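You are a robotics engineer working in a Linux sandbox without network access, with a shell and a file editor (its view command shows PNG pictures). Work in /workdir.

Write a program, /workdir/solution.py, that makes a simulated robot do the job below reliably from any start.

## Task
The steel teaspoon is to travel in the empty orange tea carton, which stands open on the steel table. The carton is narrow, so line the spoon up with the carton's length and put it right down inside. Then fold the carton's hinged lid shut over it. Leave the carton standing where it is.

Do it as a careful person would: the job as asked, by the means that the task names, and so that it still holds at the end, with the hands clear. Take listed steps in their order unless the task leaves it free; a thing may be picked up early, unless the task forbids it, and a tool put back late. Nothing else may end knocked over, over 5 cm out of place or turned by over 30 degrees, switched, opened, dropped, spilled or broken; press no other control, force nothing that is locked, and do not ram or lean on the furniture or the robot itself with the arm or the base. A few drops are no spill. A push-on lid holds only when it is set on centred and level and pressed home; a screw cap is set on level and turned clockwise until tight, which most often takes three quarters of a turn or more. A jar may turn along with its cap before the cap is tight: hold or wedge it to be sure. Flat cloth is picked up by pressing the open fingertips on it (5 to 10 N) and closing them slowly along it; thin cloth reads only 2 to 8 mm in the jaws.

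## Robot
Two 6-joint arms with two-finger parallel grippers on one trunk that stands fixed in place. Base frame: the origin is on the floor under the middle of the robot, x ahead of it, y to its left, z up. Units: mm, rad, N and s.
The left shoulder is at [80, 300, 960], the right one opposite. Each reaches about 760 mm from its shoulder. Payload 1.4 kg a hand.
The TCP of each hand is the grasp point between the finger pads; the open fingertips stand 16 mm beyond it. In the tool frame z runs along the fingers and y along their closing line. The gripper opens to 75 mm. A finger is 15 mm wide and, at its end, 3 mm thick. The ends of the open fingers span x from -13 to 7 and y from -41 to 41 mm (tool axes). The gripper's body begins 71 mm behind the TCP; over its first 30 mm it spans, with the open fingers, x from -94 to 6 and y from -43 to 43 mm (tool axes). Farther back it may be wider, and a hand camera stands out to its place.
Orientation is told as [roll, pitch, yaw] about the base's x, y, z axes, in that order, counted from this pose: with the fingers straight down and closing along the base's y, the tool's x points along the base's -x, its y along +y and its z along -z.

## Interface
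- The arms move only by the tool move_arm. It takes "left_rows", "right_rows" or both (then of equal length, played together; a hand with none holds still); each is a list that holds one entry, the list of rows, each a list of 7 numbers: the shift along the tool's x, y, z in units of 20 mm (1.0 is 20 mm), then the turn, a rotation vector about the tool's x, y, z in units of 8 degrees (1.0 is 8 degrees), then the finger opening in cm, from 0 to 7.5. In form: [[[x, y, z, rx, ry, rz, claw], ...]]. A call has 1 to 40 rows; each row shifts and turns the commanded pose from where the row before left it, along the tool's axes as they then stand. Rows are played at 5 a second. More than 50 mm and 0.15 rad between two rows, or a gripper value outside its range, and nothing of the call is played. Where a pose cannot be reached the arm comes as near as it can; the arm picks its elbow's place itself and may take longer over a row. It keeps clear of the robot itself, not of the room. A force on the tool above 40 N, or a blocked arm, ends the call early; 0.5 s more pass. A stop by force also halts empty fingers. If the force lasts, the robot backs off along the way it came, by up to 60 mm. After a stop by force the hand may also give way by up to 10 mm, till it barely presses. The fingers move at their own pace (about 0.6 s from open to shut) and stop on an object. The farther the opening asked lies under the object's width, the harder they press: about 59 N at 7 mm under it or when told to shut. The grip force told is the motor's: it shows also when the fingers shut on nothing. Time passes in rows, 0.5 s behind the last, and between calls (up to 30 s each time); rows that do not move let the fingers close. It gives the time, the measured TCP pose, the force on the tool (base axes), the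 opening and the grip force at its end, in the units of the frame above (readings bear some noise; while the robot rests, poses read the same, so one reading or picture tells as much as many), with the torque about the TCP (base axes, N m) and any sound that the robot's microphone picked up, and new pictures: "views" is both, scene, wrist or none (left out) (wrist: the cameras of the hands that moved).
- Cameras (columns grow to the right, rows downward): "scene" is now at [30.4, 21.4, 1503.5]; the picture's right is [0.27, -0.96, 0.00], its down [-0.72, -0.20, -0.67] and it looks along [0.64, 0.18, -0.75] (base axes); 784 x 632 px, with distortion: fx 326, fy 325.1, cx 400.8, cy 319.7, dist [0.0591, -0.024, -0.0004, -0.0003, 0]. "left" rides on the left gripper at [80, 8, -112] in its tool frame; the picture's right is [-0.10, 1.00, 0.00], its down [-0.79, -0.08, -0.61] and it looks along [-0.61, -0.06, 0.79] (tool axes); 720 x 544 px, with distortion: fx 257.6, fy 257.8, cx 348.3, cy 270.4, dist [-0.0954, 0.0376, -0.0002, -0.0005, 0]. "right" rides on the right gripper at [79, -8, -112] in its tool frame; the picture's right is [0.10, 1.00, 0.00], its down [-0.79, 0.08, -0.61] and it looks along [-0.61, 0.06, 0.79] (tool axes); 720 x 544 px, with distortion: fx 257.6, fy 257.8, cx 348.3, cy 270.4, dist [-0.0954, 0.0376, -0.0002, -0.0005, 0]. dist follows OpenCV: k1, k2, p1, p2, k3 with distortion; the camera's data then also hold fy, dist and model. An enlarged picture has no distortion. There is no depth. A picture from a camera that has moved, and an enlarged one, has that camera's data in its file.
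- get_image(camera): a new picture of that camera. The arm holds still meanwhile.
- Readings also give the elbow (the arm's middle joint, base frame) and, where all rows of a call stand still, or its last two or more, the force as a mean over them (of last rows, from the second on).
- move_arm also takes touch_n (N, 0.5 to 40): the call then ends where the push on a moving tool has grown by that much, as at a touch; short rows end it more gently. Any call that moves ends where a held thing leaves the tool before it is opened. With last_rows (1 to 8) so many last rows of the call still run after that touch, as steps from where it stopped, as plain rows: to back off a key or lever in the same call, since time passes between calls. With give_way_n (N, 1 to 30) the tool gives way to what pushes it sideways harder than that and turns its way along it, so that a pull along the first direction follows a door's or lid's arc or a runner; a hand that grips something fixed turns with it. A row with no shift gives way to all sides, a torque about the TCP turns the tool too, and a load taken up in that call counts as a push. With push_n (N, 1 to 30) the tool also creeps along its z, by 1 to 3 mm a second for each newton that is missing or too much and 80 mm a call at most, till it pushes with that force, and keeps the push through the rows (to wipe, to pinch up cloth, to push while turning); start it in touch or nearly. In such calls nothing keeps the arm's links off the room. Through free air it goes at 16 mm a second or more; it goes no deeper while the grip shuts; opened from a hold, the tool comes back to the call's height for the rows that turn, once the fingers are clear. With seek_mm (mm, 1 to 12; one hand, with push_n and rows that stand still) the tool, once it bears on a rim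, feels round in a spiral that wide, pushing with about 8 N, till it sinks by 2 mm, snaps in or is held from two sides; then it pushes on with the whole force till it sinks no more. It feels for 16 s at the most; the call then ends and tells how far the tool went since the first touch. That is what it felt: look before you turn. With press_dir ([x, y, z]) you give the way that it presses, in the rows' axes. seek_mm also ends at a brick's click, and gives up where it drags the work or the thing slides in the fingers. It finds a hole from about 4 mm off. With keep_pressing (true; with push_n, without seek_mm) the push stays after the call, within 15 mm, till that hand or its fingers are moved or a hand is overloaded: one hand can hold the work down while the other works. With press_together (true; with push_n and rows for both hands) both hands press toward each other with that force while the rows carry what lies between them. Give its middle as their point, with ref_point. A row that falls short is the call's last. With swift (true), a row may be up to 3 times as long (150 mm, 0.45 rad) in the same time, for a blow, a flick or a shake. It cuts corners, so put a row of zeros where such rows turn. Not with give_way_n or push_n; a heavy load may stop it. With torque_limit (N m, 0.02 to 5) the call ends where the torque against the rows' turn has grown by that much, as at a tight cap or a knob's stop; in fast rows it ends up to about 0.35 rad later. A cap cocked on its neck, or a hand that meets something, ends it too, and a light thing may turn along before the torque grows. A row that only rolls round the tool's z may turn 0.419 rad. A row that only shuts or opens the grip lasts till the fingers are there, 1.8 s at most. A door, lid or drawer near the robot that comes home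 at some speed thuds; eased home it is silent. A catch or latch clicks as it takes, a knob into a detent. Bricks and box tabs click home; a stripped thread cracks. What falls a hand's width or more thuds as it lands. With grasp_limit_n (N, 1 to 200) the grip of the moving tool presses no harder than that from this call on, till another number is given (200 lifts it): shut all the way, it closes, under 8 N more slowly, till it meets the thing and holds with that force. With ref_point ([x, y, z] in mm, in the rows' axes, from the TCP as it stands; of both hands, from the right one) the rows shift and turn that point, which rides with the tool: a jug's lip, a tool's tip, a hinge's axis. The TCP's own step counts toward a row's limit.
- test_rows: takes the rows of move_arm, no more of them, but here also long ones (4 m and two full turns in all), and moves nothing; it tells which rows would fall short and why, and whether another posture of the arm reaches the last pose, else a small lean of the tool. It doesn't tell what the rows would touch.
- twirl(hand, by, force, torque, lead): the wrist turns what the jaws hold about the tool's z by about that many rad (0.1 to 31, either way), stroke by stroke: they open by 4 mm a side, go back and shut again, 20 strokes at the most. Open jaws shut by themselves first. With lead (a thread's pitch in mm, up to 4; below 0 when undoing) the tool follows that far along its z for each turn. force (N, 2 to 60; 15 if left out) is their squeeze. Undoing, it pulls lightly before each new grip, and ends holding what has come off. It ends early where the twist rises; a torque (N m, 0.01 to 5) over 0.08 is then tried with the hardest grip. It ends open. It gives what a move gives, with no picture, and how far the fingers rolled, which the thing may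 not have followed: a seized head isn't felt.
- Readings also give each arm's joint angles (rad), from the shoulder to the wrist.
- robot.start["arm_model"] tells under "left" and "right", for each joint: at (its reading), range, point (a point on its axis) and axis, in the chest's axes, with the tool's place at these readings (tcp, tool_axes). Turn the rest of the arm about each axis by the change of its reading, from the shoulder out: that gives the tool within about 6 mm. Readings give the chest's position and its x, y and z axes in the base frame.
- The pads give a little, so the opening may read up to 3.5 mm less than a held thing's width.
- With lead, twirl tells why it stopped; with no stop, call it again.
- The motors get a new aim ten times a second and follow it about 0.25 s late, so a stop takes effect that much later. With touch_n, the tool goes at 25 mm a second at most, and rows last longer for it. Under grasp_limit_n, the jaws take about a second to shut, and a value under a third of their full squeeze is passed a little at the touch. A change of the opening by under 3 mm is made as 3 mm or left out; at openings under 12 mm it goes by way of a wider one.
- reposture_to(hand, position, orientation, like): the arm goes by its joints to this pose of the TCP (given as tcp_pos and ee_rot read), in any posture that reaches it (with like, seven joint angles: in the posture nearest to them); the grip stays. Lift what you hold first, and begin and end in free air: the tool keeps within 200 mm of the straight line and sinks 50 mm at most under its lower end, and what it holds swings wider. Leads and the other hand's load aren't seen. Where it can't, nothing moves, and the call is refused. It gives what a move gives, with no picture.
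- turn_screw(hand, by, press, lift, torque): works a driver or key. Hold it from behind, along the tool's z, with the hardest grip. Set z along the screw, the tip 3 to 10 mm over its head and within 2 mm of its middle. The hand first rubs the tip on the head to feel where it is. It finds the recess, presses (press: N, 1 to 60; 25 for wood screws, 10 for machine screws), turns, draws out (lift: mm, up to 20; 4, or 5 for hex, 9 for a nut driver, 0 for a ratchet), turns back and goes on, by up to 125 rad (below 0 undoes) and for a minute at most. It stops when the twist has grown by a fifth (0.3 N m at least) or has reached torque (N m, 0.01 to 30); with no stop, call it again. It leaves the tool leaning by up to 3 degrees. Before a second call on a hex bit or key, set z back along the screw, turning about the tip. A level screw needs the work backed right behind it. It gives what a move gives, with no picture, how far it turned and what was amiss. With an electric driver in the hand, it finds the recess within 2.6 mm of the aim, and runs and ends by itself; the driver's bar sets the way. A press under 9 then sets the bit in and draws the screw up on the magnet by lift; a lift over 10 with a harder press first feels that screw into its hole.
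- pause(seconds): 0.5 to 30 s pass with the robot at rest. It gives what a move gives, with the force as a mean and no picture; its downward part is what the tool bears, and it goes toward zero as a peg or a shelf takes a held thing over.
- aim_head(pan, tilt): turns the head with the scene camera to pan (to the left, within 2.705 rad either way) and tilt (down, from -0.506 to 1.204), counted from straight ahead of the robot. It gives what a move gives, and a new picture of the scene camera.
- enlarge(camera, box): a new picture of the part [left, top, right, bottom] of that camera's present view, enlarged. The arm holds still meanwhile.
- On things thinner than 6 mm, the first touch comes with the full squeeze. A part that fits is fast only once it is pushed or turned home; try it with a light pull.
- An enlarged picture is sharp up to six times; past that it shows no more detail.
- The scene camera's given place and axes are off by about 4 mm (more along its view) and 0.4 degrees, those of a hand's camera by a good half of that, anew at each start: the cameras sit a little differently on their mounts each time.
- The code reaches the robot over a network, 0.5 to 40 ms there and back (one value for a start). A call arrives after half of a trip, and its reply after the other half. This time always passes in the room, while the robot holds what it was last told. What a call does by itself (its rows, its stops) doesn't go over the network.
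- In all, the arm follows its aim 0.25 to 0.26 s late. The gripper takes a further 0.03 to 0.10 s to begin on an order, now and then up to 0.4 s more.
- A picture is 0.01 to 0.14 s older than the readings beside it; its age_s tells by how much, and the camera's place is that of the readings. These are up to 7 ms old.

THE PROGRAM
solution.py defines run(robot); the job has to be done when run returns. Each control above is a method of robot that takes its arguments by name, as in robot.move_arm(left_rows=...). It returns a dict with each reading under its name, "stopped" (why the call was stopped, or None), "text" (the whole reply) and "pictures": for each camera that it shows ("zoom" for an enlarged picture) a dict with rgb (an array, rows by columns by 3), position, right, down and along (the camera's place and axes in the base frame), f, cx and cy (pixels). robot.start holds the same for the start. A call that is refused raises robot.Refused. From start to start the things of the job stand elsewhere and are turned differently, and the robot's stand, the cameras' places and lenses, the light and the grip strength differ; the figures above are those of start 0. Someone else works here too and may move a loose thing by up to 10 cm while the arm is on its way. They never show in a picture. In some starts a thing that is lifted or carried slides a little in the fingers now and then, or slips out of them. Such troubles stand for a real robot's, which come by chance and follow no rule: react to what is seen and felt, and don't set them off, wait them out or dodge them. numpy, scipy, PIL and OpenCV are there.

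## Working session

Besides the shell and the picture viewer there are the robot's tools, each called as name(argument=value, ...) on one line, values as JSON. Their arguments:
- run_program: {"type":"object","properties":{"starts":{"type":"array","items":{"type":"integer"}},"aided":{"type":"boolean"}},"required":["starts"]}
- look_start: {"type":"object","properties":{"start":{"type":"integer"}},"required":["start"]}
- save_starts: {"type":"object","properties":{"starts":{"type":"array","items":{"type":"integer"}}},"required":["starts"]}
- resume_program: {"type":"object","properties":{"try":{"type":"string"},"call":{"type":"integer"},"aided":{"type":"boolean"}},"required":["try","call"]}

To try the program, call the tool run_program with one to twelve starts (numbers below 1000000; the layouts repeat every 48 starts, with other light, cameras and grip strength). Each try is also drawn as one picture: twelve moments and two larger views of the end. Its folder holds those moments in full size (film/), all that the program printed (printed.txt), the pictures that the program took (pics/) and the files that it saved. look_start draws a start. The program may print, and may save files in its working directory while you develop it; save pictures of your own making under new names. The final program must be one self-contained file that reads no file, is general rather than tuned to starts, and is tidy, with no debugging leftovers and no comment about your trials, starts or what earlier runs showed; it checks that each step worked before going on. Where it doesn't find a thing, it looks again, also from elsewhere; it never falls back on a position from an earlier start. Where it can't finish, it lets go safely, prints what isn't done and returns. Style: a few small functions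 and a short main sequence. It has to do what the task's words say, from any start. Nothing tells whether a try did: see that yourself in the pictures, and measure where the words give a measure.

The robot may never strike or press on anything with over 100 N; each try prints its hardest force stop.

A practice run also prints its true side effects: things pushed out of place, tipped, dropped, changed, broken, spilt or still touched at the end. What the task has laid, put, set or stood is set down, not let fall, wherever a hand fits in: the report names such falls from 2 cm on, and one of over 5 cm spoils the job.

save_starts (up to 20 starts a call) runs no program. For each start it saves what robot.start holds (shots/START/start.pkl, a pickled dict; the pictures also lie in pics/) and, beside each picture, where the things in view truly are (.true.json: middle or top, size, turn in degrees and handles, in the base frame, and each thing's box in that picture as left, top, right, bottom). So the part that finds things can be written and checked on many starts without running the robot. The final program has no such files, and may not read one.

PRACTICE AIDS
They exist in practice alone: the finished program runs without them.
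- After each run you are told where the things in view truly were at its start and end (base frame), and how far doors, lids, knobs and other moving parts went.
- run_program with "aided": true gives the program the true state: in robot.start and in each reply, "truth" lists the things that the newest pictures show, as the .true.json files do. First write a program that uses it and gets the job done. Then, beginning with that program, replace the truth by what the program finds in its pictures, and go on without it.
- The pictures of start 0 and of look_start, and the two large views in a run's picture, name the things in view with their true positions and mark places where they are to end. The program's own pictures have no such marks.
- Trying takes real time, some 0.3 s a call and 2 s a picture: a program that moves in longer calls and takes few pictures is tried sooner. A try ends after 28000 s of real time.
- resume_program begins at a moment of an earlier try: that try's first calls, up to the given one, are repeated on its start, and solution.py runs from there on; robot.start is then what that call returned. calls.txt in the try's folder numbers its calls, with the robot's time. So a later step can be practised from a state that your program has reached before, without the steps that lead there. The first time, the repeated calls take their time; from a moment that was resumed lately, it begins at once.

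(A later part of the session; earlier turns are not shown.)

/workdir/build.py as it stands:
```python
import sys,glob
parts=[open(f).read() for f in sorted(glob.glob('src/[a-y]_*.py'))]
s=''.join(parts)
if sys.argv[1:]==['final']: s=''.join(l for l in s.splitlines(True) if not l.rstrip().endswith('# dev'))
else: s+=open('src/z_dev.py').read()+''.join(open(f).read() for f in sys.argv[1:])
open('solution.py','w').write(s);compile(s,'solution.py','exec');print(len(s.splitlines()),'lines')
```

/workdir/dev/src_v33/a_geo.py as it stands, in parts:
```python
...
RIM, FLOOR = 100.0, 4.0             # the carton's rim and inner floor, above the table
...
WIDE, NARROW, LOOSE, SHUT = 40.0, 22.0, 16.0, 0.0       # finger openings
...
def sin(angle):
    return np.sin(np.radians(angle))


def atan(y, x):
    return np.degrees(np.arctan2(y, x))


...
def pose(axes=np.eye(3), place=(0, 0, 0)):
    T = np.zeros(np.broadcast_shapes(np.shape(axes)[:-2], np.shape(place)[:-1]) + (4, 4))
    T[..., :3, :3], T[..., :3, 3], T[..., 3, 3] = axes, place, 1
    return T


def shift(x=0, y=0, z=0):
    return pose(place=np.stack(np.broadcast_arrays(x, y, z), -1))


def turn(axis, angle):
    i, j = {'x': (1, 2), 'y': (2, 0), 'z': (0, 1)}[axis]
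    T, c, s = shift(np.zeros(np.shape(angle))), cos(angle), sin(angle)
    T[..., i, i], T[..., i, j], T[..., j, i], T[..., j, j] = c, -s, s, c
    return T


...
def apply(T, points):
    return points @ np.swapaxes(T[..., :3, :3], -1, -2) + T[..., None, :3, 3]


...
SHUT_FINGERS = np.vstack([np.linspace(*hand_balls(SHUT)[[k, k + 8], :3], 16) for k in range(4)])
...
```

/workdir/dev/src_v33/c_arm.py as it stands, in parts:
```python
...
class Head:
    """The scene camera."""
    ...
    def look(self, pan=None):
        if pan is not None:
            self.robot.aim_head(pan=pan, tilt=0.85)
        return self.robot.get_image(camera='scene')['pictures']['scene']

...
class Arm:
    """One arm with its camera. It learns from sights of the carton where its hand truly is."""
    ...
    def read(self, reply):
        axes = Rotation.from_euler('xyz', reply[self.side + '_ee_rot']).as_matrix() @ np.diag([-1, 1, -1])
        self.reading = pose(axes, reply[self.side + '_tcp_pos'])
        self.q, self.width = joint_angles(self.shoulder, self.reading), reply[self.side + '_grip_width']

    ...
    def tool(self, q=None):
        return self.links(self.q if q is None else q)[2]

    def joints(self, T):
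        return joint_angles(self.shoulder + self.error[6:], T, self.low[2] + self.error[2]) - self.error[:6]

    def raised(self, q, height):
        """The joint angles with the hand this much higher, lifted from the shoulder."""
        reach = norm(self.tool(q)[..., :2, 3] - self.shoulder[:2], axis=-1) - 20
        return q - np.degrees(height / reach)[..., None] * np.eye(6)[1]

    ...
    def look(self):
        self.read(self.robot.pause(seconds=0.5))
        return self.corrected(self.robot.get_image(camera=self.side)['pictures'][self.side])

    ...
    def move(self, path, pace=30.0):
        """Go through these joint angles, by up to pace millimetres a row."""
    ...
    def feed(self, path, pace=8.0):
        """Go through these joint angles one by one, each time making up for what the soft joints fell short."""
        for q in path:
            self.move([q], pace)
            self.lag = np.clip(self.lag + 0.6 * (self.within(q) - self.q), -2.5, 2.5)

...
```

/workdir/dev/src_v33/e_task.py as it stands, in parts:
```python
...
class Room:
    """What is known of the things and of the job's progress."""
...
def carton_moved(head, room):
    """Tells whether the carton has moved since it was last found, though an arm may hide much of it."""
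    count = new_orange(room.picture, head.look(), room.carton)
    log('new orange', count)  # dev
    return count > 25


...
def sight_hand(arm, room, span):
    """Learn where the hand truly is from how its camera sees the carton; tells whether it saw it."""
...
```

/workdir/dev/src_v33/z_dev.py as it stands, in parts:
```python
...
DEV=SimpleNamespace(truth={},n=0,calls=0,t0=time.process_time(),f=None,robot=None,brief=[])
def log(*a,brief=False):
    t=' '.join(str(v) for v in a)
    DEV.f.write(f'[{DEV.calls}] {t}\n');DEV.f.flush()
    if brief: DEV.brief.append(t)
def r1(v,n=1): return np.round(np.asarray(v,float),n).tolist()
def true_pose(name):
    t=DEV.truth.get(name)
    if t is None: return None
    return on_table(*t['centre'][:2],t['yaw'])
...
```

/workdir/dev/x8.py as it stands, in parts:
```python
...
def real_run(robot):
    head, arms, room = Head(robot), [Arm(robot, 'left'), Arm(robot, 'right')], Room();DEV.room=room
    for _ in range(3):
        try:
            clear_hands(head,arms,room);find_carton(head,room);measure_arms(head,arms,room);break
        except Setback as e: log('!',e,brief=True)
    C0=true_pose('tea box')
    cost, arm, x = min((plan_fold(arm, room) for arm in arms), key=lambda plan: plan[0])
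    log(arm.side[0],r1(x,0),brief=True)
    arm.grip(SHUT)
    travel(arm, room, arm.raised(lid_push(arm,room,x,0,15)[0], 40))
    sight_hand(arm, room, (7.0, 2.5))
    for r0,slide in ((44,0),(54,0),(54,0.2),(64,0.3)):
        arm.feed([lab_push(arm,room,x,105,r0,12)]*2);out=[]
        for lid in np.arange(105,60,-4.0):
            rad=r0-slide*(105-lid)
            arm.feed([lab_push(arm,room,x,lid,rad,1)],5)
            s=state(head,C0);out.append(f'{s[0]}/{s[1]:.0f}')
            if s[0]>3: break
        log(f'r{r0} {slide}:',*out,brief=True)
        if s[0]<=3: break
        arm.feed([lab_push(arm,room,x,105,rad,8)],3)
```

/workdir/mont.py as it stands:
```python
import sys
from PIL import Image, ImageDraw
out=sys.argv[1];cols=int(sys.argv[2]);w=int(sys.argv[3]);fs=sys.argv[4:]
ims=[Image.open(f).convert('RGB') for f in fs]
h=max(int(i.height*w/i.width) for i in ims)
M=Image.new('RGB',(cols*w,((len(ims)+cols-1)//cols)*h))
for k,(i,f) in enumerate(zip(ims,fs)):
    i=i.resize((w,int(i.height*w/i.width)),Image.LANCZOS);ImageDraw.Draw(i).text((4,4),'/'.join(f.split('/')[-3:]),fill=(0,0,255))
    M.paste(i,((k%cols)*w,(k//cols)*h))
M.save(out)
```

run_program(starts=[42,0,1,2], aided=true)

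```text
start 42: the program ran to its end; ended at 108 s after 81 calls; force stops 0; side effects: tea box lid is still touched; picture: runs/038_start42/film.png
truly, at the start (base frame, mm): teaspoon middle [479.0, -99.0, 911.0], turned -73.0 degrees; tea box middle [709.0, 45.0, 954.0], turned 86.0 degrees; tea box lid middle [672.0, 48.0, 1036.0], turned to 105.0 degrees (shut 0.0, open 105.0); can opener head middle [295.0, 593.0, 917.0], slid to -0.0 (shut 0.0, open 100.0); red jar lid middle [598.0, 428.0, 907.0], turned -90.0 degrees
truly, at the end (base frame, mm): teaspoon middle [479.0, -99.0, 911.0], turned -73.0 degrees; tea box middle [709.0, 45.0, 954.0], turned 86.0 degrees; tea box lid middle [695.0, 47.0, 1034.0], turned to 62.9 degrees (shut 0.0, open 105.0); red jar lid middle [598.0, 428.0, 907.0], turned -90.0 degrees
truly, parts that move: tea box lid turns from 0 (shut) to 105 (open) degrees: 105 at the start, 62.9 to 105 on the way, 62.9 at the end; can opener head slides from 0 (shut) to 100 (open) mm: -0 at the start, -0 to -0 on the way, -0 at the end; can opener crank turns from 0 (shut) to 360 (open) degrees: 0 at the start, 0 to 0 on the way, 0 at the end
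l [-0.0, 43.0, 107.0, -6.0, 1.0, 0.0, -0.0, -0.0] | r44 0: 0/105 0/104 2/104 3/104 4/103 | r54 0: 0/100 0/100 0/99 1/97 2/94 2/92 1/85 1/82 1/79 1/72 1/68 0/63 | cpu 13 calls 81

start 0: the program ran to its end; ended at 130 s after 124 calls; force stops 0; side effects: none; picture: runs/038_start0/film.png
truly, at the start (base frame, mm): teaspoon middle [466.0, -77.0, 911.0], turned 22.0 degrees; tea box middle [619.0, 1.0, 954.0], turned 84.0 degrees; tea box lid middle [582.0, 6.0, 1036.0], turned to 105.0 degrees (shut 0.0, open 105.0); can opener head middle [245.0, 443.0, 917.0], slid to -0.0 (shut 0.0, open 100.0); can opener crank middle [153.0, 443.0, 1017.0], turned to 0.0 degrees (shut 0.0, open 360.0); red jar lid middle [548.0, 366.0, 907.0], turned -90.0 degrees
truly, at the end (base frame, mm): teaspoon middle [466.0, -77.0, 911.0], turned 22.0 degrees; tea box middle [629.0, -51.0, 954.0], turned 73.0 degrees; tea box lid middle [595.0, -40.0, 1036.0], turned to 102.0 degrees (shut 0.0, open 105.0); can opener crank middle [153.0, 443.0, 1017.0], turned to 0.0 degrees (shut 0.0, open 360.0); can opener head middle [245.0, 443.0, 917.0], slid to -0.0 (shut 0.0, open 100.0); red jar lid middle [548.0, 366.0, 907.0], turned -90.0 degrees; sink plug middle [861.0, 287.0, 918.0], turned -90.0 degrees
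truly, parts that move: tea box lid turns from 0 (shut) to 105 (open) degrees: 105 at the start, 102 to 105 on the way, 102 at the end; can opener head slides from 0 (shut) to 100 (open) mm: -0 at the start, -0 to -0 on the way, -0 at the end; can opener crank turns from 0 (shut) to 360 (open) degrees: 0 at the start, 0 to 0 on the way, 0 at the end
r [-0.0, 43.0, 120.0, 28.0, -9.0, 0.0, 0.0, -0.0] | r44 0: 0/105 0/105 0/105 0/105 1/105 2/105 4/105 | r54 0: 0/105 0/105 0/105 0/105 0/105 0/104 2/104 4/104 | r54 0.2: 0/103 0/103 0/103 0/103 0/103 0/103 2/103 3/103 4/103 | r64 0.3: 0/103 0/103 0/103 0/103 0/103 0/103 0/103 0/102 2/102 3/102 5/102 | cpu 11 calls 124

start 1: the program ran to its end; ended at 137 s after 117 calls; force stops 0; side effects: none; picture: runs/038_start1/film.png
truly, at the start (base frame, mm): teaspoon middle [442.0, -10.0, 911.0], turned -159.0 degrees; tea box middle [668.0, 157.0, 954.0], turned 45.0 degrees; tea box lid middle [642.0, 184.0, 1036.0], turned to 105.0 degrees (shut 0.0, open 105.0); red jar lid middle [596.0, 450.0, 907.0], turned -90.0 degrees; can opener head middle [245.0, 693.0, 917.0], slid to -0.0 (shut 0.0, open 100.0); can opener crank middle [153.0, 693.0, 1017.0], turned to 0.0 degrees (shut 0.0, open 360.0)
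truly, at the end (base frame, mm): teaspoon middle [442.0, -10.0, 911.0], turned -159.0 degrees; tea box middle [668.0, 157.0, 954.0], turned 45.0 degrees; tea box lid middle [650.0, 175.0, 1037.0], turned to 84.7 degrees (shut 0.0, open 105.0); red jar lid middle [596.0, 450.0, 907.0], turned -90.0 degrees; sink plug middle [861.0, 537.0, 918.0], turned -90.0 degrees
truly, parts that move: tea box lid turns from 0 (shut) to 105 (open) degrees: 105 at the start, 84.7 to 105 on the way, 84.7 at the end; can opener head slides from 0 (shut) to 100 (open) mm: -0 at the start, -0 to -0 on the way, -0 at the end; can opener crank turns from 0 (shut) to 360 (open) degrees: 0 at the start, 0 to 0 on the way, 0 at the end
l [-2.0, 43.0, 131.0, -9.0, -83.0, 1.0, -1.0, 1.0] | r44 0: 0/105 0/105 1/105 2/105 3/105 5/104 | r54 0: 0/102 0/102 0/101 2/101 2/98 4/98 | r54 0.2: 0/88 0/88 0/88 0/88 0/88 0/88 1/86 2/86 3/86 5/86 | r64 0.3: 0/86 0/86 0/86 0/86 0/86 0/86 0/85 2/85 4/85 | cpu 13 calls 117

start 2: the program ran to its end; ended at 78 s after 63 calls; force stops 0; side effects: none; picture: runs/038_start2/film.png
truly, at the start (base frame, mm): teaspoon middle [508.0, -265.0, 911.0], turned 79.0 degrees; tea box middle [545.0, -66.0, 954.0], turned -167.0 degrees; tea box lid middle [553.0, -102.0, 1036.0], turned to 105.0 degrees (shut 0.0, open 105.0); red jar lid middle [598.0, 217.0, 907.0], turned -90.0 degrees; can opener head middle [295.0, 643.0, 917.0], slid to -0.0 (shut 0.0, open 100.0)
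truly, at the end (base frame, mm): teaspoon middle [508.0, -265.0, 911.0], turned 79.0 degrees; tea box middle [597.0, 11.0, 954.0], turned -173.0 degrees; tea box lid middle [601.0, -26.0, 1036.0], turned to 105.0 degrees (shut 0.0, open 105.0); red jar lid middle [598.0, 217.0, 907.0], turned -90.0 degrees; can opener crank middle [203.0, 643.0, 1017.0], turned to 0.0 degrees (shut 0.0, open 360.0); can opener head middle [295.0, 643.0, 917.0], slid to -0.0 (shut 0.0, open 100.0)
truly, parts that move: tea box lid turns from 0 (shut) to 105 (open) degrees: 105 at the start, 105 to 105 on the way, 105 at the end; can opener head slides from 0 (shut) to 100 (open) mm: -0 at the start, -0 to -0 on the way, -0 at the end; can opener crank turns from 0 (shut) to 360 (open) degrees: 0 at the start, 0 to 0 on the way, 0 at the end
r [42.0, 43.0, 153.0, -35.0, 112.0, 1.0, 1.0, -2.0] | r44 0: 0/105 0/105 0/105 0/105 0/105 0/105 0/105 0/105 0/105 0/105 0/105 0/105 | cpu 10 calls 63
```

```bash
cd /workdir && grep -v 'carton o' runs/038_start1/log.txt | sed -n '/sight left/,$p' | tail -62 | cut -c1-170; grep 'sight' runs/038_start0/log.txt | tail -1
```

```text
[23]    mv r 25 [546.0, 128.0, 1120.0] miss [-2.1, -2.4, 5.5] 0.7 F [-2.0, -2.0, -0.0] w 39.4  
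[26] sight right o06 q0.91 0.95 tool off [0.4, 13.3, 4.6, -1.5, -0.3, 1.8] carton [9.6, 3.9, 15.6, -1.5, -1.1, 1.5]
[27]    mv r 40 [626.0, 68.0, 1134.0] miss [-0.8, 1.0, 2.2] 0.6 F [8.0, 5.0, 3.0] w 39.4  
[28]    mv r 3 [637.0, 60.0, 1124.0] miss [-1.0, 1.5, 4.7] 0.8 F [-8.0, -2.0, -3.0] w 39.4  
[31] sight right o07 q0.90 0.93 tool off [2.9, 1.8, 2.9, 0.5, 0.0, 0.3] carton [-1.8, -3.4, -1.5, -0.4, -0.5, -0.2]
[32]    mv r 40 [544.0, 124.0, 1114.0] miss [-0.1, -2.1, 3.5] 0.7 F [3.0, 0.0, 1.0] w 39.4  
[35] sight right o08 q0.94 0.94 tool off [1.1, 1.3, 0.1, -0.1, 0.2, 0.1] carton [0.9, 1.9, 0.9, -0.0, -0.1, 0.2]
[36]    mv r 25 [320.0, -299.0, 1172.0] miss [3.0, 2.7, 1.6] 0.8 F [1.0, 1.0, 4.0] w 39.4  
[38] fold l 0 [-2.0, 43.0, 131.0, -9.0, -83.0, 1.0, -1.0, 1.0]
[38] fold r 6 [-52.0, 43.0, 106.0, 2.0, -29.0, 4.0, -3.0, -0.0]
[38] l [-2.0, 43.0, 131.0, -9.0, -83.0, 1.0, -1.0, 1.0]
[39]    mv l 7 [318.0, 295.0, 1183.0] miss [1.5, 0.3, 1.3] 0.1 F [1.0, 0.0, 0.0] w 0.3  
[40]    mv l 13 [602.0, 199.0, 1098.0] miss [-1.9, 2.5, 5.7] 0.5 F [-2.0, 0.0, -0.0] w 0.3  
[43] sight left o10 q0.94 0.90 tool off [-0.9, 1.5, -0.1, 0.2, -0.2, 0.4] carton [-2.0, -1.7, 0.9, -0.1, 0.5, 0.1]
[44]    mv l 6 [614.0, 195.0, 1058.0] miss [0.3, 1.8, 4.7] 0.7 F [-4.0, 1.0, -2.0] w 0.3  
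[45]    mv l 2 [614.0, 194.0, 1057.0] miss [0.1, 0.1, 3.7] 0.4 F [-4.0, 0.0, -2.0] w 0.3  
[46]    mv l 4 [620.0, 186.0, 1056.0] miss [-1.1, 0.1, -1.0] 0.5 F [-6.0, 1.0, -2.0] w 0.3  
[48]    mv l 2 [623.0, 184.0, 1056.0] miss [-0.2, 0.3, -1.8] 0.1 F [-7.0, 1.0, -3.0] w 0.3  
[50]    mv l 2 [626.0, 182.0, 1059.0] miss [-0.1, 0.1, -0.0] 0.2 F [-6.0, 1.0, -3.0] w 0.3  
[52]    mv l 2 [628.0, 179.0, 1059.0] miss [-0.2, -0.5, 0.2] 0.2 F [-6.0, 2.0, -3.0] w 0.3  
[54]    mv l 2 [630.0, 178.0, 1060.0] miss [-0.5, 0.7, 0.0] 0.2 F [-7.0, 1.0, -3.0] w 0.3  
[56]    mv l 2 [633.0, 175.0, 1060.0] miss [0.1, -0.1, 0.0] 0.1 F [-5.0, 1.0, -3.0] w 0.3  
[57] r44 0: 0/105 0/105 1/105 2/105 3/105 5/104
[58]    mv l 9 [620.0, 187.0, 1045.0] miss [2.7, -3.7, -10.1] 2.0 F [6.0, -2.0, 2.0] w 0.3  
[59]    mv l 4 [614.0, 194.0, 1060.0] miss [1.6, -1.0, -3.7] 0.2 F [3.0, -2.0, 1.0] w 0.3  
[60]    mv l 2 [613.0, 195.0, 1060.0] miss [1.2, -0.4, -3.0] 0.1 F [3.0, -1.0, 0.0] w 0.3  
[61]    mv l 4 [616.0, 190.0, 1078.0] miss [-3.1, 2.0, 11.9] 1.2 F [-3.0, 0.0, -3.0] w 0.3  
[63]    mv l 3 [619.0, 187.0, 1069.0] miss [-2.9, 1.4, 1.9] 0.5 F [-3.0, 1.0, -2.0] w 0.3  
[65]    mv l 3 [625.0, 184.0, 1070.0] miss [-0.1, 0.9, 1.2] 0.4 F [-6.0, 1.0, -3.0] w 0.3  
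[67]    mv l 2 [628.0, 181.0, 1072.0] miss [0.3, 0.4, 2.5] 0.2 F [-6.0, 2.0, -2.0] w 0.3  
[69]    mv l 2 [629.0, 179.0, 1069.0] miss [-0.9, 1.1, -1.1] 0.1 F [-6.0, 2.0, -2.0] w 0.3  
[71]    mv l 2 [634.0, 174.0, 1071.0] miss [0.8, -0.7, 1.0] 0.1 F [2.0, 0.0, 1.0] w 0.3  
[72] r54 0: 0/102 0/102 0/101 2/101 2/98 4/98
[73]    mv l 11 [618.0, 189.0, 1055.0] miss [2.7, -3.2, -9.7] 1.7 F [11.0, -2.0, 3.0] w 0.3  
[74]    mv l 2 [613.0, 194.0, 1059.0] miss [0.7, -1.1, -4.1] 0.6 F [7.0, -2.0, 1.0] w 0.3  
[75]    mv l 2 [613.0, 195.0, 1061.0] miss [0.9, -0.4, -2.5] 0.3 F [5.0, -1.0, 1.0] w 0.3  
[76]    mv l 4 [617.0, 191.0, 1078.0] miss [-2.4, 2.7, 11.4] 1.7 F [-5.0, 2.0, -2.0] w 0.3  
[78]    mv l 3 [622.0, 186.0, 1071.0] miss [-0.6, 0.5, 4.3] 0.6 F [-0.0, 1.0, 0.0] w 0.3  
[80]    mv l 2 [623.0, 183.0, 1066.0] miss [-1.9, 0.0, -0.5] 0.1 F [-6.0, 2.0, -3.0] w 0.3  
[82]    mv l 2 [628.0, 180.0, 1068.0] miss [-0.1, 0.0, 0.9] 0.3 F [-6.0, 2.0, -4.0] w 0.3  
[84]    mv l 2 [630.0, 178.0, 1068.0] miss [-0.3, 0.4, 1.5] 0.1 F [-6.0, 2.0, -4.0] w 0.3  
[86]    mv l 2 [634.0, 175.0, 1065.0] miss [0.8, -0.3, -0.6] 0.3 F [-11.0, 4.0, -5.0] w 0.3  
[88]    mv l 2 [635.0, 173.0, 1065.0] miss [-0.2, 0.1, -0.3] 0.2 F [-6.0, 2.0, -3.0] w 0.3  
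[90]    mv l 2 [637.0, 171.0, 1065.0] miss [-0.3, 0.9, 0.9] 0.3 F [-5.0, 1.0, -2.0] w 0.3  
[92]    mv l 2 [640.0, 168.0, 1063.0] miss [-0.5, 0.4, 0.2] 0.3 F [-7.0, 2.0, -3.0] w 0.3  
[94]    mv l 2 [643.0, 166.0, 1064.0] miss [0.7, 0.5, 3.0] 0.7 F [1.0, 1.0, 2.0] w 0.3  
[95] r54 0.2: 0/88 0/88 0/88 0/88 0/88 0/88 1/86 2/86 3/86 5/86
[96]    mv l 14 [620.0, 188.0, 1045.0] miss [3.3, -3.6, -12.5] 1.6 F [5.0, -1.0, 2.0] w 0.3  
[97]    mv l 5 [611.0, 195.0, 1063.0] miss [0.9, -2.1, -9.8] 0.7 F [4.0, -1.0, 0.0] w 0.3  
[98]    mv l 2 [610.0, 197.0, 1068.0] miss [-0.1, -0.4, -5.2] 0.6 F [0.0, -1.0, -3.0] w 0.3  
[99]    mv l 4 [615.0, 193.0, 1090.0] miss [-2.4, 3.3, 14.4] 1.4 F [-9.0, 3.0, -5.0] w 0.3  
[101]    mv l 4 [619.0, 188.0, 1080.0] miss [-2.4, 1.5, 4.2] 0.6 F [-7.0, 1.0, -3.0] w 0.3  
[103]    mv l 3 [624.0, 184.0, 1078.0] miss [-0.0, 0.8, 2.5] 0.5 F [-7.0, 1.0, -4.0] w 0.3  
[105]    mv l 3 [627.0, 181.0, 1077.0] miss [-0.0, 0.2, 1.1] 0.4 F [-5.0, 1.0, -3.0] w 0.3  
[107]    mv l 2 [630.0, 178.0, 1075.0] miss [-0.6, 0.2, -0.2] 0.2 F [-6.0, 2.0, -4.0] w 0.3  
[109]    mv l 2 [633.0, 174.0, 1074.0] miss [-0.5, -0.6, 0.7] 0.3 F [-6.0, 2.0, -4.0] w 0.3  
[111]    mv l 2 [634.0, 171.0, 1072.0] miss [-1.9, -0.6, -0.9] 0.4 F [-8.0, 3.0, -2.0] w 0.3  
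[113]    mv l 2 [640.0, 169.0, 1070.0] miss [1.0, -0.2, -0.9] 0.2 F [-8.0, 2.0, -4.0] w 0.3  
[115]    mv l 2 [642.0, 166.0, 1069.0] miss [0.4, -0.1, 0.0] 0.1 F [-7.0, 2.0, -2.0] w 0.3  
[116] r64 0.3: 0/86 0/86 0/86 0/86 0/86 0/86 0/85 2/85 4/85
[117]    mv l 15 [618.0, 191.0, 1056.0] miss [3.2, -1.4, -8.5] 1.3 F [6.0, -2.0, 1.0] w 0.3  
[117] cpu 13 calls 117
[42] sight right o10 q0.81 0.85 tool off [-0.1, 1.6, -2.1, 0.2, -0.5, 0.5] carton [-2.7, -0.5, -1.2, 0.5, 0.5, 0.2]
```

```bash
cd /workdir && ls runs/038_start1/pics | tail -5; ls runs/038_start1/*.jpg; python mont.py view/a.png 2 640 runs/038_start1/o09_sight.jpg runs/038_start42/o09_sight.jpg
```

```text
126_scene.png
128_scene.json
128_scene.png
130_scene.json
130_scene.png
runs/038_start1/o01_carton.jpg
runs/038_start1/o02_sight.jpg
runs/038_start1/o03_sight.jpg
runs/038_start1/o04_sight.jpg
runs/038_start1/o05_sight.jpg
runs/038_start1/o06_sight.jpg
runs/038_start1/o07_sight.jpg
runs/038_start1/o08_sight.jpg
runs/038_start1/o09_carton.jpg
runs/038_start1/o10_sight.jpgTraceback (most recent call last):
  File "/workdir/mont.py", line 4, in <module>
    ims=[Image.open(f).convert('RGB') for f in fs]
         ~~~~~~~~~~^^^
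    fp = builtins.open(filename, "rb")
FileNotFoundError: [Errno 2] No such file or directory: 'runs/038_start1/o09_sight.jpg'
```

```bash
cd /workdir && grep -h ' in \[' runs/0[23]*/log.txt | grep -v ' in o' | awk 'NR%2==0' | sed 's/.* in //' | python -c "
import sys,numpy as np
Y=[eval(l.split(']')[0]+']')+[float(l.split(']')[1])] for l in sys.stdin if 'None' not in l]
Y=np.array([y for y in Y if y[2]<20]);print(len(Y),np.percentile(Y[:,1],[0,2,10,25,50,75,90,100]));print(Y[np.argsort(Y[:,1])[:12]])"
python - <<'EOF'
s=open('dev/x8.py').read()
s=s.replace("((44,0),(54,0),(54,0.2),(64,0.3))","((64,0.1),)").replace("np.arange(105,60,-4.0)","np.arange(105,40,-7.0)").replace("if s[0]>3: break","if s[0]>9: break").replace("if s[0]<=3: break","if s[0]<=9: break")
s=s.replace("    for r0,slide","    if carton_moved(head,room): return log('moved',brief=True)\n    for r0,slide")
s=s.replace("    log(arm.side[0],r1(x,0),brief=True)","    x[0]=np.clip(x[0],-10,22);log(arm.side[0],r1(x,0),brief=True)")
open('dev/x8.py','w').write(s)
EOF
python build.py dev/x8.py
```

```text
62 [-16.   -11.78  -8.    -1.     4.5    8.    11.    16.  ]
[[  2. -16.  11.  13.]
 [  2. -12.  11.  13.]
 [ -3. -11.  11.  13.]
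 [  2. -11.  11.  13.]
 [ -1. -11.  11.   5.]
 [  4.  -8.  11.   0.]
 [  3.  -8.  11.   0.]
 [  3.  -8.  11.   0.]
 [ -4.  -7.  11.  13.]
 [  2.  -6.  11.   5.]
 [  2.  -6.  11.  18.]
 [  2.  -4.  11.   0.]]
1422 lines
```

run_program(starts=[42,0,1,4], aided=true)

```text
start 42: the program ran to its end; ended at 87 s after 53 calls; force stops 0; side effects: none; picture: runs/039_start42/film.png
truly, at the start (base frame, mm): teaspoon middle [479.0, -99.0, 911.0], turned -73.0 degrees; tea box middle [709.0, 45.0, 954.0], turned 86.0 degrees; tea box lid middle [672.0, 48.0, 1036.0], turned to 105.0 degrees (shut 0.0, open 105.0); can opener head middle [295.0, 593.0, 917.0], slid to -0.0 (shut 0.0, open 100.0); red jar lid middle [598.0, 428.0, 907.0], turned -90.0 degrees
truly, at the end (base frame, mm): teaspoon middle [479.0, -99.0, 911.0], turned -73.0 degrees; tea box middle [709.0, 45.0, 954.0], turned 86.0 degrees; tea box lid middle [677.0, 48.0, 1037.0], turned to 95.1 degrees (shut 0.0, open 105.0); red jar lid middle [598.0, 428.0, 907.0], turned -90.0 degrees
truly, parts that move: tea box lid turns from 0 (shut) to 105 (open) degrees: 105 at the start, 95.1 to 105 on the way, 95.1 at the end; can opener head slides from 0 (shut) to 100 (open) mm: -0 at the start, -0 to -0 on the way, -0 at the end; can opener crank turns from 0 (shut) to 360 (open) degrees: 0 at the start, 0 to 0 on the way, 0 at the end
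l [-0.0, 43.0, 108.0, -3.0, 2.0, -1.0, 0.0, 0.0] | r64 0.1: 0/105 0/102 3/102 6/102 9/101 11/101 | cpu 13 calls 53

start 0: the program ran to its end; ended at 85 s after 65 calls; force stops 0; side effects: tea box lid is still touched; picture: runs/039_start0/film.png
truly, at the start (base frame, mm): teaspoon middle [466.0, -77.0, 911.0], turned 22.0 degrees; tea box middle [619.0, 1.0, 954.0], turned 84.0 degrees; tea box lid middle [582.0, 6.0, 1036.0], turned to 105.0 degrees (shut 0.0, open 105.0); can opener head middle [245.0, 443.0, 917.0], slid to -0.0 (shut 0.0, open 100.0); can opener crank middle [153.0, 443.0, 1017.0], turned to 0.0 degrees (shut 0.0, open 360.0); red jar lid middle [548.0, 366.0, 907.0], turned -90.0 degrees
truly, at the end (base frame, mm): teaspoon middle [466.0, -77.0, 911.0], turned 22.0 degrees; tea box middle [619.0, 1.0, 954.0], turned 84.0 degrees; tea box lid middle [613.0, 2.0, 1028.0], turned to 45.3 degrees (shut 0.0, open 105.0); red jar lid middle [548.0, 366.0, 907.0], turned -90.0 degrees; sink plug middle [861.0, 287.0, 918.0], turned -90.0 degrees
truly, parts that move: tea box lid turns from 0 (shut) to 105 (open) degrees: 105 at the start, 45.3 to 105 on the way, 45.3 at the end; can opener head slides from 0 (shut) to 100 (open) mm: -0 at the start, -0 to -0 on the way, -0 at the end; can opener crank turns from 0 (shut) to 360 (open) degrees: 0 at the start, 0 to 0 on the way, 0 at the end
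l [-0.0, 43.0, 121.0, -19.0, -18.0, -0.0, -0.0, -0.0] | r64 0.1: 0/105 0/102 0/94 0/86 0/78 0/72 0/66 0/58 0/53 0/45 | cpu 12 calls 65

start 1: the program ran to its end; ended at 89 s after 51 calls; force stops 0; side effects: none; picture: runs/039_start1/film.png
truly, at the start (base frame, mm): teaspoon middle [442.0, -10.0, 911.0], turned -159.0 degrees; tea box middle [668.0, 157.0, 954.0], turned 45.0 degrees; tea box lid middle [642.0, 184.0, 1036.0], turned to 105.0 degrees (shut 0.0, open 105.0); red jar lid middle [596.0, 450.0, 907.0], turned -90.0 degrees; can opener head middle [245.0, 693.0, 917.0], slid to -0.0 (shut 0.0, open 100.0); can opener crank middle [153.0, 693.0, 1017.0], turned to 0.0 degrees (shut 0.0, open 360.0)
truly, at the end (base frame, mm): teaspoon middle [442.0, -10.0, 911.0], turned -159.0 degrees; tea box middle [668.0, 157.0, 954.0], turned 45.0 degrees; tea box lid middle [642.0, 183.0, 1036.0], turned to 103.7 degrees (shut 0.0, open 105.0); red jar lid middle [596.0, 450.0, 907.0], turned -90.0 degrees; sink plug middle [861.0, 537.0, 918.0], turned -90.0 degrees
truly, parts that move: tea box lid turns from 0 (shut) to 105 (open) degrees: 105 at the start, 103.7 to 105 on the way, 103.7 at the end; can opener head slides from 0 (shut) to 100 (open) mm: -0 at the start, -0 to -0 on the way, -0 at the end; can opener crank turns from 0 (shut) to 360 (open) degrees: 0 at the start, 0 to 0 on the way, 0 at the end
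l [-1.0, 43.0, 115.0, 11.0, -4.0, 1.0, -0.0, -1.0] | r64 0.1: 0/105 2/104 5/104 8/104 10/104 | cpu 14 calls 51

start 4: the program ran to its end; ended at 77 s after 51 calls; force stops 0; side effects: none; picture: runs/039_start4/film.png
truly, at the start (base frame, mm): teaspoon middle [456.0, 93.0, 911.0], turned 12.0 degrees; tea box middle [625.0, 86.0, 954.0], turned 136.0 degrees; tea box lid middle [599.0, 60.0, 1036.0], turned to 105.0 degrees (shut 0.0, open 105.0); red jar lid middle [548.0, 525.0, 907.0], turned -90.0 degrees; can opener head middle [245.0, 693.0, 917.0], slid to -0.0 (shut 0.0, open 100.0); can opener crank middle [153.0, 693.0, 1017.0], turned to 0.0 degrees (shut 0.0, open 360.0)
truly, at the end (base frame, mm): teaspoon middle [456.0, 93.0, 911.0], turned 12.0 degrees; tea box middle [625.0, 86.0, 954.0], turned 136.0 degrees; tea box lid middle [599.0, 60.0, 1036.0], turned to 104.4 degrees (shut 0.0, open 105.0); red jar lid middle [548.0, 525.0, 907.0], turned -90.0 degrees
truly, parts that move: tea box lid turns from 0 (shut) to 105 (open) degrees: 105 at the start, 104.4 to 105 on the way, 104.4 at the end; can opener head slides from 0 (shut) to 100 (open) mm: -0 at the start, -0 to -0 on the way, -0 at the end; can opener crank turns from 0 (shut) to 360 (open) degrees: 0 at the start, 0 to 0 on the way, 0 at the end
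r [0.0, 43.0, 117.0, 11.0, 84.0, -0.0, -0.0, 0.0] | r64 0.1: 0/105 3/105 5/104 8/104 10/104 | cpu 10 calls 51
```

```bash
cd /workdir && grep -n 'sight\|fold\|new orange' runs/039_start4/log.txt | tail -4; grep -A12 'new orange' runs/039_start4/log.txt | tail -12 | cut -c1-150; cat > dev/x9.py <<'EOF'

def lab_push(arm, room, X, lid, radius, gap):
    way = room.carton[:3, 3] - arm.shoulder
    axes = turn('z', atan(way[1], way[0])) @ turn('y', X[1]) @ turn('x', X[2]) @ turn('z', X[3])
    face = room.carton @ shift(0, 29, RIM + 1) @ turn('x', -lid)
    hand = shift(X[..., 0], -radius) @ pose((inv(face) @ axes)[..., :3, :3]) @ shift(-1, 0, -16)
    x, y, z = np.moveaxis(apply(hand, SHUT_FINGERS), -1, 0)
    past = (-z * (abs(x) < 77) * (-y < 59 + 11 * (abs(x - 6) < 38))).max(-1)
    return arm.joints(face @ shift(z=past + gap) @ hand)
def state(head):
    head.look();t=DEV.truth['tea box'];l=DEV.truth['tea box lid']
    return t['tilt'],l['now']
def tip(arm,room):
    p=apply(inv(room.carton)@arm.tool(),np.array([[1,0,16.0]]))[0]-[0,29,101]
    return f'({atan(p[2],-p[1]):.0f},{np.hypot(p[1],p[2]):.0f})'
def real_run(robot):
    head=Head(robot)
    r=robot.pause(seconds=0.5);r['pictures']={s:robot.get_image(camera=s)['pictures'][s] for s in ('left','right')};robot.start=r
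    arms, room = [Arm(robot, 'left'), Arm(robot, 'right')], Room();DEV.room=room
    head.look();room.carton=true_pose('tea box');arm=arms[ARM]
    arm.opening=SHUT
    sight_hand(arm,room,(24.,7.));sight_hand(arm,room,(7.,2.5))
    x=np.array(X0,float)
    for strokes in STROKES:
        out=[]
        for pts,pace in strokes:
            lid=state(head)[1];arm.lag=np.zeros(6)
            arm.move([arm.raised(lab_push(arm,room,x,lid,pts[0][1],15),30)],10)
            arm.feed([lab_push(arm,room,x,lid,pts[0][1],15)]*2+[lab_push(arm,room,x,lid,pts[0][1],3)])
            out.append('; '+tip(arm,room))
            for d,rad in pts[1:]:
                arm.feed([lab_push(arm,room,x,lid-d,rad,1)],pace)
                s=state(head);out.append(f'{tip(arm,room)}{s[0]}/{s[1]:.0f}')
                if s[0]>8: break
            arm.move([lab_push(arm,room,x,lid,pts[0][1]+5,15)],5)
        log(*out,brief=True)
EOF
cat > dev/p9.py <<'EOF'
ARM=1;X0=[6,117,11,84]
STROKES=[[([(0,64),(8,56),(16,48),(24,40)],5)],[([(0,64),(8,56),(16,48),(24,40)],5)],[([(0,64),(10,60),(20,55),(30,50)],5)]]
EOF
python build.py dev/x9.py dev/p9.py
```

```text
19:[32] fold l 2 [12.0, 43.0, 123.0, -29.0, -98.0, 0.0, 0.0, 0.0]
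20:[32] fold r 0 [0.0, 43.0, 117.0, 11.0, 84.0, -0.0, -0.0, 0.0]
24:[37] sight right o09 q0.83 0.93 tool off [-0.9, 0.3, -1.5, 0.3, 0.4, -0.2] carton [-0.6, -2.6, -0.5, -0.4, 0.1, -0.4]
25:[38] new orange 0
[38] new orange 0
[39]    mv r 4 [574.0, 29.0, 1075.0] miss [-1.1, -2.1, 4.1] 0.6 F [-5.0, -4.0, -2.0] w 0.4  
[40]    mv r 2 [576.0, 30.0, 1070.0] miss [0.5, -1.6, -0.4] 0.2 F [-5.0, -4.0, -2.0] w 0.4  
[41]    mv r 4 [582.0, 38.0, 1075.0] miss [-0.2, -0.5, 1.9] 0.4 F [-4.0, -4.0, -2.0] w 0.4  
[43]    mv r 3 [588.0, 44.0, 1075.0] miss [0.2, -0.1, 0.6] 0.3 F [-5.0, -4.0, -2.0] w 0.4  
[45]    mv r 3 [592.0, 50.0, 1074.0] miss [-1.2, -0.1, -0.9] 0.3 F [-6.0, -4.0, -2.0] w 0.4  
[47]    mv r 3 [598.0, 55.0, 1075.0] miss [-0.8, 0.0, 1.2] 0.3 F [-6.0, -5.0, -3.0] w 0.4  
[49]    mv r 3 [605.0, 61.0, 1073.0] miss [0.4, -0.3, 0.0] 0.3 F [-7.0, -5.0, -4.0] w 0.4  
[50] r64 0.1: 0/105 3/105 5/104 8/104 10/104
[51]    mv r 15 [580.0, 39.0, 1057.0] miss [1.4, 4.5, -11.6] 1.4 F [5.0, 4.0, 1.0] w 0.4  
[51] cpu 10 calls 51
1423 lines
```

resume_program(try="039_start4", call=34, aided=true)

```text
start 4: the program ran to its end; ended at 102 s after 46 calls; force stops 0; side effects: none; picture: runs/040_start4/film.png
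truly, at the start (base frame, mm): teaspoon middle [456.0, 93.0, 911.0], turned 12.0 degrees; tea box middle [625.0, 86.0, 954.0], turned 136.0 degrees; tea box lid middle [599.0, 60.0, 1036.0], turned to 105.0 degrees (shut 0.0, open 105.0); red jar lid middle [548.0, 525.0, 907.0], turned -90.0 degrees; can opener head middle [245.0, 693.0, 917.0], slid to -0.0 (shut 0.0, open 100.0); can opener crank middle [153.0, 693.0, 1017.0], turned to 0.0 degrees (shut 0.0, open 360.0)
truly, at the end (base frame, mm): teaspoon middle [456.0, 93.0, 911.0], turned 12.0 degrees; tea box middle [625.0, 86.0, 954.0], turned 136.0 degrees; tea box lid middle [599.0, 60.0, 1036.0], turned to 103.5 degrees (shut 0.0, open 105.0); red jar lid middle [548.0, 525.0, 907.0], turned -90.0 degrees
truly, parts that move: tea box lid turns from 0 (shut) to 105 (open) degrees: 105 at the start, 103.5 to 105 on the way, 103.5 at the end; can opener head slides from 0 (shut) to 100 (open) mm: -0 at the start, -0 to -0 on the way, -0 at the end; can opener crank turns from 0 (shut) to 360 (open) degrees: 0 at the start, 0 to 0 on the way, 0 at the end
; (112,61) (102,54)2/105 (95,45)4/105 (88,38)6/105 | ; (111,62) (101,55)2/104 (94,48)4/104 (89,37)5/104 | ; (110,64) (98,60)3/104 (88,55)7/104 (78,49)9/104 | cpu 2 calls 46
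```

```bash
cd /workdir && sed -n '/r44/,$p' runs/038_start42/log.txt | cut -c1-110; echo; grep -A13 'new orange' runs/039_start42/log.txt | tail -11 | cut -c1-110; echo;  grep -A15 'new orange' runs/039_start0/log.txt | tail -14 | cut -c1-110; grep sight runs/038_start42/log.txt runs/039_start42/log.txt runs/039_start0/log.txt | grep 'o09\|o10' | cut -c1-170
```

```text
[54] r44 0: 0/105 0/104 2/104 3/104 4/103
[55]    mv l 9 [640.0, 46.0, 1036.0] miss [4.1, 2.1, -13.9] 2.1 F [12.0, -5.0, 2.0] w 0.0  
[56]    mv l 4 [633.0, 44.0, 1055.0] miss [3.2, -0.4, -4.0] 0.4 F [5.0, -3.0, 1.0] w 0.0  
[57]    mv l 2 [630.0, 44.0, 1058.0] miss [0.1, -0.1, -0.9] 0.4 F [6.0, -3.0, 1.0] w 0.0  
[58]    mv l 4 [636.0, 43.0, 1077.0] miss [-4.1, -0.7, 15.3] 2.1 F [-5.0, 3.0, -2.0] w 0.0  
[60]    mv l 4 [642.0, 42.0, 1065.0] miss [-2.7, -1.3, 2.0] 0.4 F [-6.0, 1.0, -2.0] w 0.0  
[62]    mv l 3 [647.0, 43.0, 1063.0] miss [-0.9, -0.2, -0.3] 0.4 F [-6.0, 3.0, -2.0] w 0.0  
[64]    mv l 2 [652.0, 44.0, 1065.0] miss [-0.1, 0.5, 0.3] 0.3 F [-6.0, 3.0, -2.0] w 0.0  
[66]    mv l 2 [657.0, 44.0, 1065.0] miss [0.8, 0.6, 0.6] 0.1 F [-2.0, -0.0, -2.0] w 0.0  
[68]    mv l 2 [660.0, 43.0, 1065.0] miss [-0.5, -0.1, 0.7] 0.1 F [-6.0, 3.0, -3.0] w 0.0  
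[70]    mv l 2 [665.0, 42.0, 1064.0] miss [0.3, -0.3, 0.0] 0.2 F [-6.0, 3.0, -3.0] w 0.0  
[72]    mv l 2 [668.0, 43.0, 1064.0] miss [-0.6, 0.3, 0.5] 0.2 F [-9.0, 4.0, -3.0] w 0.0  
[74]    mv l 2 [672.0, 42.0, 1063.0] miss [-0.9, -0.3, 0.8] 0.2 F [-7.0, 3.0, -2.0] w 0.0  
[76]    mv l 2 [676.0, 41.0, 1062.0] miss [0.4, -0.9, 0.3] 0.2 F [-8.0, 3.0, -2.0] w 0.0  
[78]    mv l 2 [680.0, 42.0, 1062.0] miss [0.8, 0.1, 1.1] 0.2 F [-7.0, 2.0, -2.0] w 0.0  
[80]    mv l 2 [682.0, 43.0, 1059.0] miss [0.1, 1.1, 0.2] 0.5 F [-7.0, 3.0, -3.0] w 0.0  
[81] r54 0: 0/100 0/100 0/99 1/97 2/94 2/92 1/85 1/82 1/79 1/72 1/68 0/63
[81] cpu 13 calls 81

[39]    mv l 4 [627.0, 47.0, 1071.0] miss [-0.4, 1.6, 2.2] 0.5 F [-8.0, 4.0, -3.0] w 0.0  
[40]    mv l 2 [627.0, 47.0, 1070.0] miss [-0.2, 1.5, 1.7] 0.6 F [-6.0, 2.0, -2.0] w 0.0  
[41]    mv l 4 [638.0, 45.0, 1073.0] miss [-0.3, 0.0, 1.9] 0.1 F [-7.0, 3.0, -2.0] w 0.0  
[43]    mv l 3 [644.0, 43.0, 1074.0] miss [-2.0, -1.7, 1.5] 0.1 F [-6.0, 2.0, -2.0] w 0.0  
[45]    mv l 3 [653.0, 42.0, 1073.0] miss [-1.3, -1.7, -0.2] 0.2 F [-6.0, 2.0, -2.0] w 0.0  
[47]    mv l 3 [662.0, 41.0, 1073.0] miss [-0.4, -2.4, 0.4] 0.4 F [-8.0, 3.0, -3.0] w 0.0  
[49]    mv l 3 [670.0, 44.0, 1069.0] miss [0.0, 1.4, -2.0] 0.0 F [-7.0, 3.0, -2.0] w 0.0  
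[51]    mv l 3 [678.0, 42.0, 1070.0] miss [0.5, -0.8, 1.4] 0.2 F [-8.0, 2.0, -2.0] w 0.0  
[52] r64 0.1: 0/105 0/102 3/102 6/102 9/101 11/101
[53]    mv l 19 [637.0, 47.0, 1052.0] miss [4.4, 1.9, -14.3] 1.6 F [6.0, -3.0, 2.0] w 0.0  
[53] cpu 13 calls 53

[44]    mv l 4 [546.0, 8.0, 1076.0] miss [-0.9, 2.5, 4.2] 0.7 F [-5.0, 4.0, -3.0] w 0.0  
[45]    mv l 2 [547.0, 6.0, 1073.0] miss [0.4, 0.4, 1.6] 0.4 F [-2.0, 2.0, -2.0] w 0.0  
[46]    mv l 4 [556.0, 3.0, 1074.0] miss [-1.5, -1.4, 0.0] 0.0 F [-4.0, 2.0, -2.0] w 0.0  
[48]    mv l 3 [564.0, 3.0, 1077.0] miss [-1.2, -1.2, 0.9] 0.4 F [-8.0, 6.0, -4.0] w 0.0  
[50]    mv l 3 [574.0, 3.0, 1077.0] miss [-0.0, 0.1, 0.7] 0.5 F [-8.0, 6.0, -6.0] w 0.0  
[52]    mv l 3 [582.0, 2.0, 1076.0] miss [-0.1, -0.1, 0.9] 0.4 F [-6.0, 4.0, -3.0] w 0.0  
[54]    mv l 3 [590.0, 1.0, 1074.0] miss [0.3, 0.0, -0.3] 0.5 F [-6.0, 4.0, -3.0] w 0.0  
[56]    mv l 3 [595.0, 0.0, 1070.0] miss [-1.6, -0.4, -1.2] 0.6 F [-1.0, 1.0, -0.0] w 0.0  
[58]    mv l 3 [604.0, -0.0, 1069.0] miss [-0.7, 0.1, 1.5] 0.2 F [-6.0, 3.0, -2.0] w 0.0  
[60]    mv l 3 [611.0, -1.0, 1063.0] miss [0.6, 0.4, -0.3] 0.3 F [-7.0, 3.0, -3.0] w 0.0  
[62]    mv l 3 [615.0, -1.0, 1060.0] miss [-0.3, 0.9, 0.5] 0.2 F [-6.0, 4.0, -2.0] w 0.0  
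[64]    mv l 3 [618.0, -2.0, 1054.0] miss [-0.9, -0.0, -0.3] 0.1 F [-6.0, 4.0, -3.0] w 0.0  
[65] r64 0.1: 0/105 0/102 0/94 0/86 0/78 0/72 0/66 0/58 0/53 0/45
[65] cpu 12 calls 65
runs/038_start42/log.txt:[42] sight left o10 q0.79 0.81 tool off [-0.6, -1.9, -0.6, 1.6, -0.6, 0.9] carton [2.8, 1.1, -1.5, 0.6, 0.4, 1.7]
runs/039_start42/log.txt:[37] sight left o09 q0.81 0.82 tool off [-1.5, 3.4, 0.3, 0.9, -0.3, 0.7] carton [-2.8, 2.6, -2.0, 0.4, 0.4, 1.1]
runs/039_start0/log.txt:[42] sight left o10 q0.84 0.79 tool off [-0.6, 2.2, 1.4, 0.1, -0.1, 0.1] carton [-2.3, 1.8, 0.2, 0.1, 0.0, 0.1]
```

```bash
cd /workdir && cat > dev/p9.py <<'EOF'
ARM=0;X0=[0,107,-6,1]
STROKES=[[([(0,r)]+[(d,r) for d in range(4,25,4)],5)] for r in (44,54,60)]
EOF
python build.py dev/x9.py dev/p9.py; sed -n 30,40p runs/039_start42/calls.txt
```

```text
1423 lines
30 59.5 s move_arm
31 59.5 s get_image
32 59.5 s enlarge
33 66.1 s move_arm
34 71.9 s move_arm
35 72.9 s pause
36 72.9 s get_image
37 73.2 s enlarge
38 73.5 s get_image
39 74.9 s move_arm
40 75.8 s move_arm
```

resume_program(try="039_start42", call=34, aided=true)

```text
start 42: the program ran to its end; ended at 117 s after 64 calls; force stops 0; side effects: none; picture: runs/041_start42/film.png
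truly, at the start (base frame, mm): teaspoon middle [479.0, -99.0, 911.0], turned -73.0 degrees; tea box middle [709.0, 45.0, 954.0], turned 86.0 degrees; tea box lid middle [672.0, 48.0, 1036.0], turned to 105.0 degrees (shut 0.0, open 105.0); can opener head middle [295.0, 593.0, 917.0], slid to -0.0 (shut 0.0, open 100.0); red jar lid middle [598.0, 428.0, 907.0], turned -90.0 degrees
truly, at the end (base frame, mm): teaspoon middle [479.0, -99.0, 911.0], turned -73.0 degrees; tea box middle [721.0, -19.0, 954.0], turned 82.0 degrees; tea box lid middle [684.0, -14.0, 1036.0], turned to 105.0 degrees (shut 0.0, open 105.0); red jar lid middle [598.0, 428.0, 907.0], turned -90.0 degrees
truly, parts that move: tea box lid turns from 0 (shut) to 105 (open) degrees: 105 at the start, 105 to 105 on the way, 105 at the end; can opener head slides from 0 (shut) to 100 (open) mm: -0 at the start, -0 to -0 on the way, -0 at the end
; (113,47) (108,44)0/105 (101,45)0/105 (98,44)0/105 (92,43)0/105 (89,44)0/105 (83,44)0/105 | ; (116,52) (107,53)0/105 (100,54)0/105 (96,54)0/105 (92,54)0/105 (88,54)0/105 (83,55)0/105 | ; (111,59) (106,60)0/105 (100,60)0/105 (96,61)0/105 (92,60)0/105 (86,60)0/105 (83,59)0/105 | cpu 2 calls 64
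```

```bash
cd /workdir && sed -i 's/lid=state(head)\[1\];arm.lag=np.zeros(6)/lid=state(head)[1];arm.lag=np.zeros(6);room.carton=true_pose("tea box")/' dev/x9.py && python build.py dev/x9.py dev/p9.py
```

```text
1423 lines
```

resume_program(try="039_start42", call=34, aided=true)

```text
start 42: the program ran to its end; ended at 117 s after 64 calls; force stops 0; side effects: none; picture: runs/042_start42/film.png
truly, at the start (base frame, mm): teaspoon middle [479.0, -99.0, 911.0], turned -73.0 degrees; tea box middle [709.0, 45.0, 954.0], turned 86.0 degrees; tea box lid middle [672.0, 48.0, 1036.0], turned to 105.0 degrees (shut 0.0, open 105.0); can opener head middle [295.0, 593.0, 917.0], slid to -0.0 (shut 0.0, open 100.0); red jar lid middle [598.0, 428.0, 907.0], turned -90.0 degrees
truly, at the end (base frame, mm): teaspoon middle [479.0, -99.0, 911.0], turned -73.0 degrees; tea box middle [721.0, -19.0, 954.0], turned 82.0 degrees; tea box lid middle [700.0, -16.0, 1036.0], turned to 77.1 degrees (shut 0.0, open 105.0)
truly, parts that move: tea box lid turns from 0 (shut) to 105 (open) degrees: 105 at the start, 77.1 to 105 on the way, 77.1 at the end; can opener head slides from 0 (shut) to 100 (open) mm: -0 at the start, -0 to -0 on the way, -0 at the end
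; (114,45) (107,45)0/105 (102,44)0/105 (98,44)0/105 (92,44)0/105 (88,43)0/105 (84,45)0/105 | ; (114,55) (105,55)0/105 (101,54)1/103 (96,55)2/103 (91,55)3/102 (88,54)4/101 (82,55)5/100 | ; (96,59) (90,61)0/91 (85,61)0/86 (83,61)0/84 (79,59)0/81 (78,59)0/80 (76,61)0/77 | cpu 2 calls 64
```

```bash
cd /workdir && cat > dev/stat_y.py <<'EOF'
import glob,re,numpy as np
R=[]
for f in sorted(glob.glob('runs/0[23]*/log.txt')):
    d=None;ins=[]
    for l in open(f):
        m=re.match(r'\[\d+\] (0|180) (\[.*?\]) clear',l)
        if m: d=(int(m[1]),eval(m[2]));ins=[]
        m=re.match(r'\[\d+\] in (\[.*?\]) (\S+)',l)
        if m and d:
            ins.append(eval(m[1]))
            if len(ins)==2 and ins[1][2]<20:
                s=1 if d[0]==0 else -1;x=d[1]
                R.append((s*x[4],-s*np.sin(np.radians(x[1])),s*x[2],ins[0][1],ins[1][1],x[0]))
R=np.array(R);print(len(R));print(np.round(np.corrcoef(R.T)[4],2))
A=np.c_[R[:,:3],np.ones(len(R))];c=np.linalg.lstsq(A,R[:,4],rcond=None)[0];print(c,np.std(A@c-R[:,4]),R[:,4].std())
print(np.round(R[np.argsort(R[:,4])][:10],1));print(np.round(R[np.argsort(R[:,4])][-10:],1))
EOF
python dev/stat_y.py
```

```text
62
[ 0.07  0.6   0.49  0.72  1.   -0.48]
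[ 0.51865028 34.45640062  0.1674926   1.5180176 ] 4.1425559159304015 7.243444055820565
[[ -5.   -0.4   3.  -12.  -16.   78. ]
 [ -5.   -0.4   3.  -11.  -12.   78. ]
 [ -6.   -0.  -16.   -8.  -11.   60. ]
 [ -0.   -0.2  11.   -7.  -11.   68. ]
 [ -5.   -0.1  12.   -9.  -11.   67. ]
 [  8.   -0.2 -30.    0.   -8.   70. ]
 [  4.   -0.2   0.    1.   -8.   66. ]
 [ -5.   -0.4   0.   -8.   -8.   78. ]
 [  1.   -0.2   4.   -5.   -7.   63. ]
 [  3.    0.1 -44.    4.   -6.   70. ]]
[[-7.   0.2  4.  -0.  10.  65. ]
 [-5.   0.2  9.   0.  10.  57. ]
 [ 6.  -0.   6.   4.  11.  64. ]
 [ 2.   0.  18.   4.  11.  59. ]
 [-3.   0.1 13.   3.  12.  50. ]
 [-0.   0.2 21.   3.  12.  60. ]
 [ 7.  -0.2 31.   3.  12.  65. ]
 [ 6.   0.  45.   7.  13.  65. ]
 [-0.   0.2 60.  11.  13.  62. ]
 [ 5.   0.  16.   9.  16.  66. ]]
```

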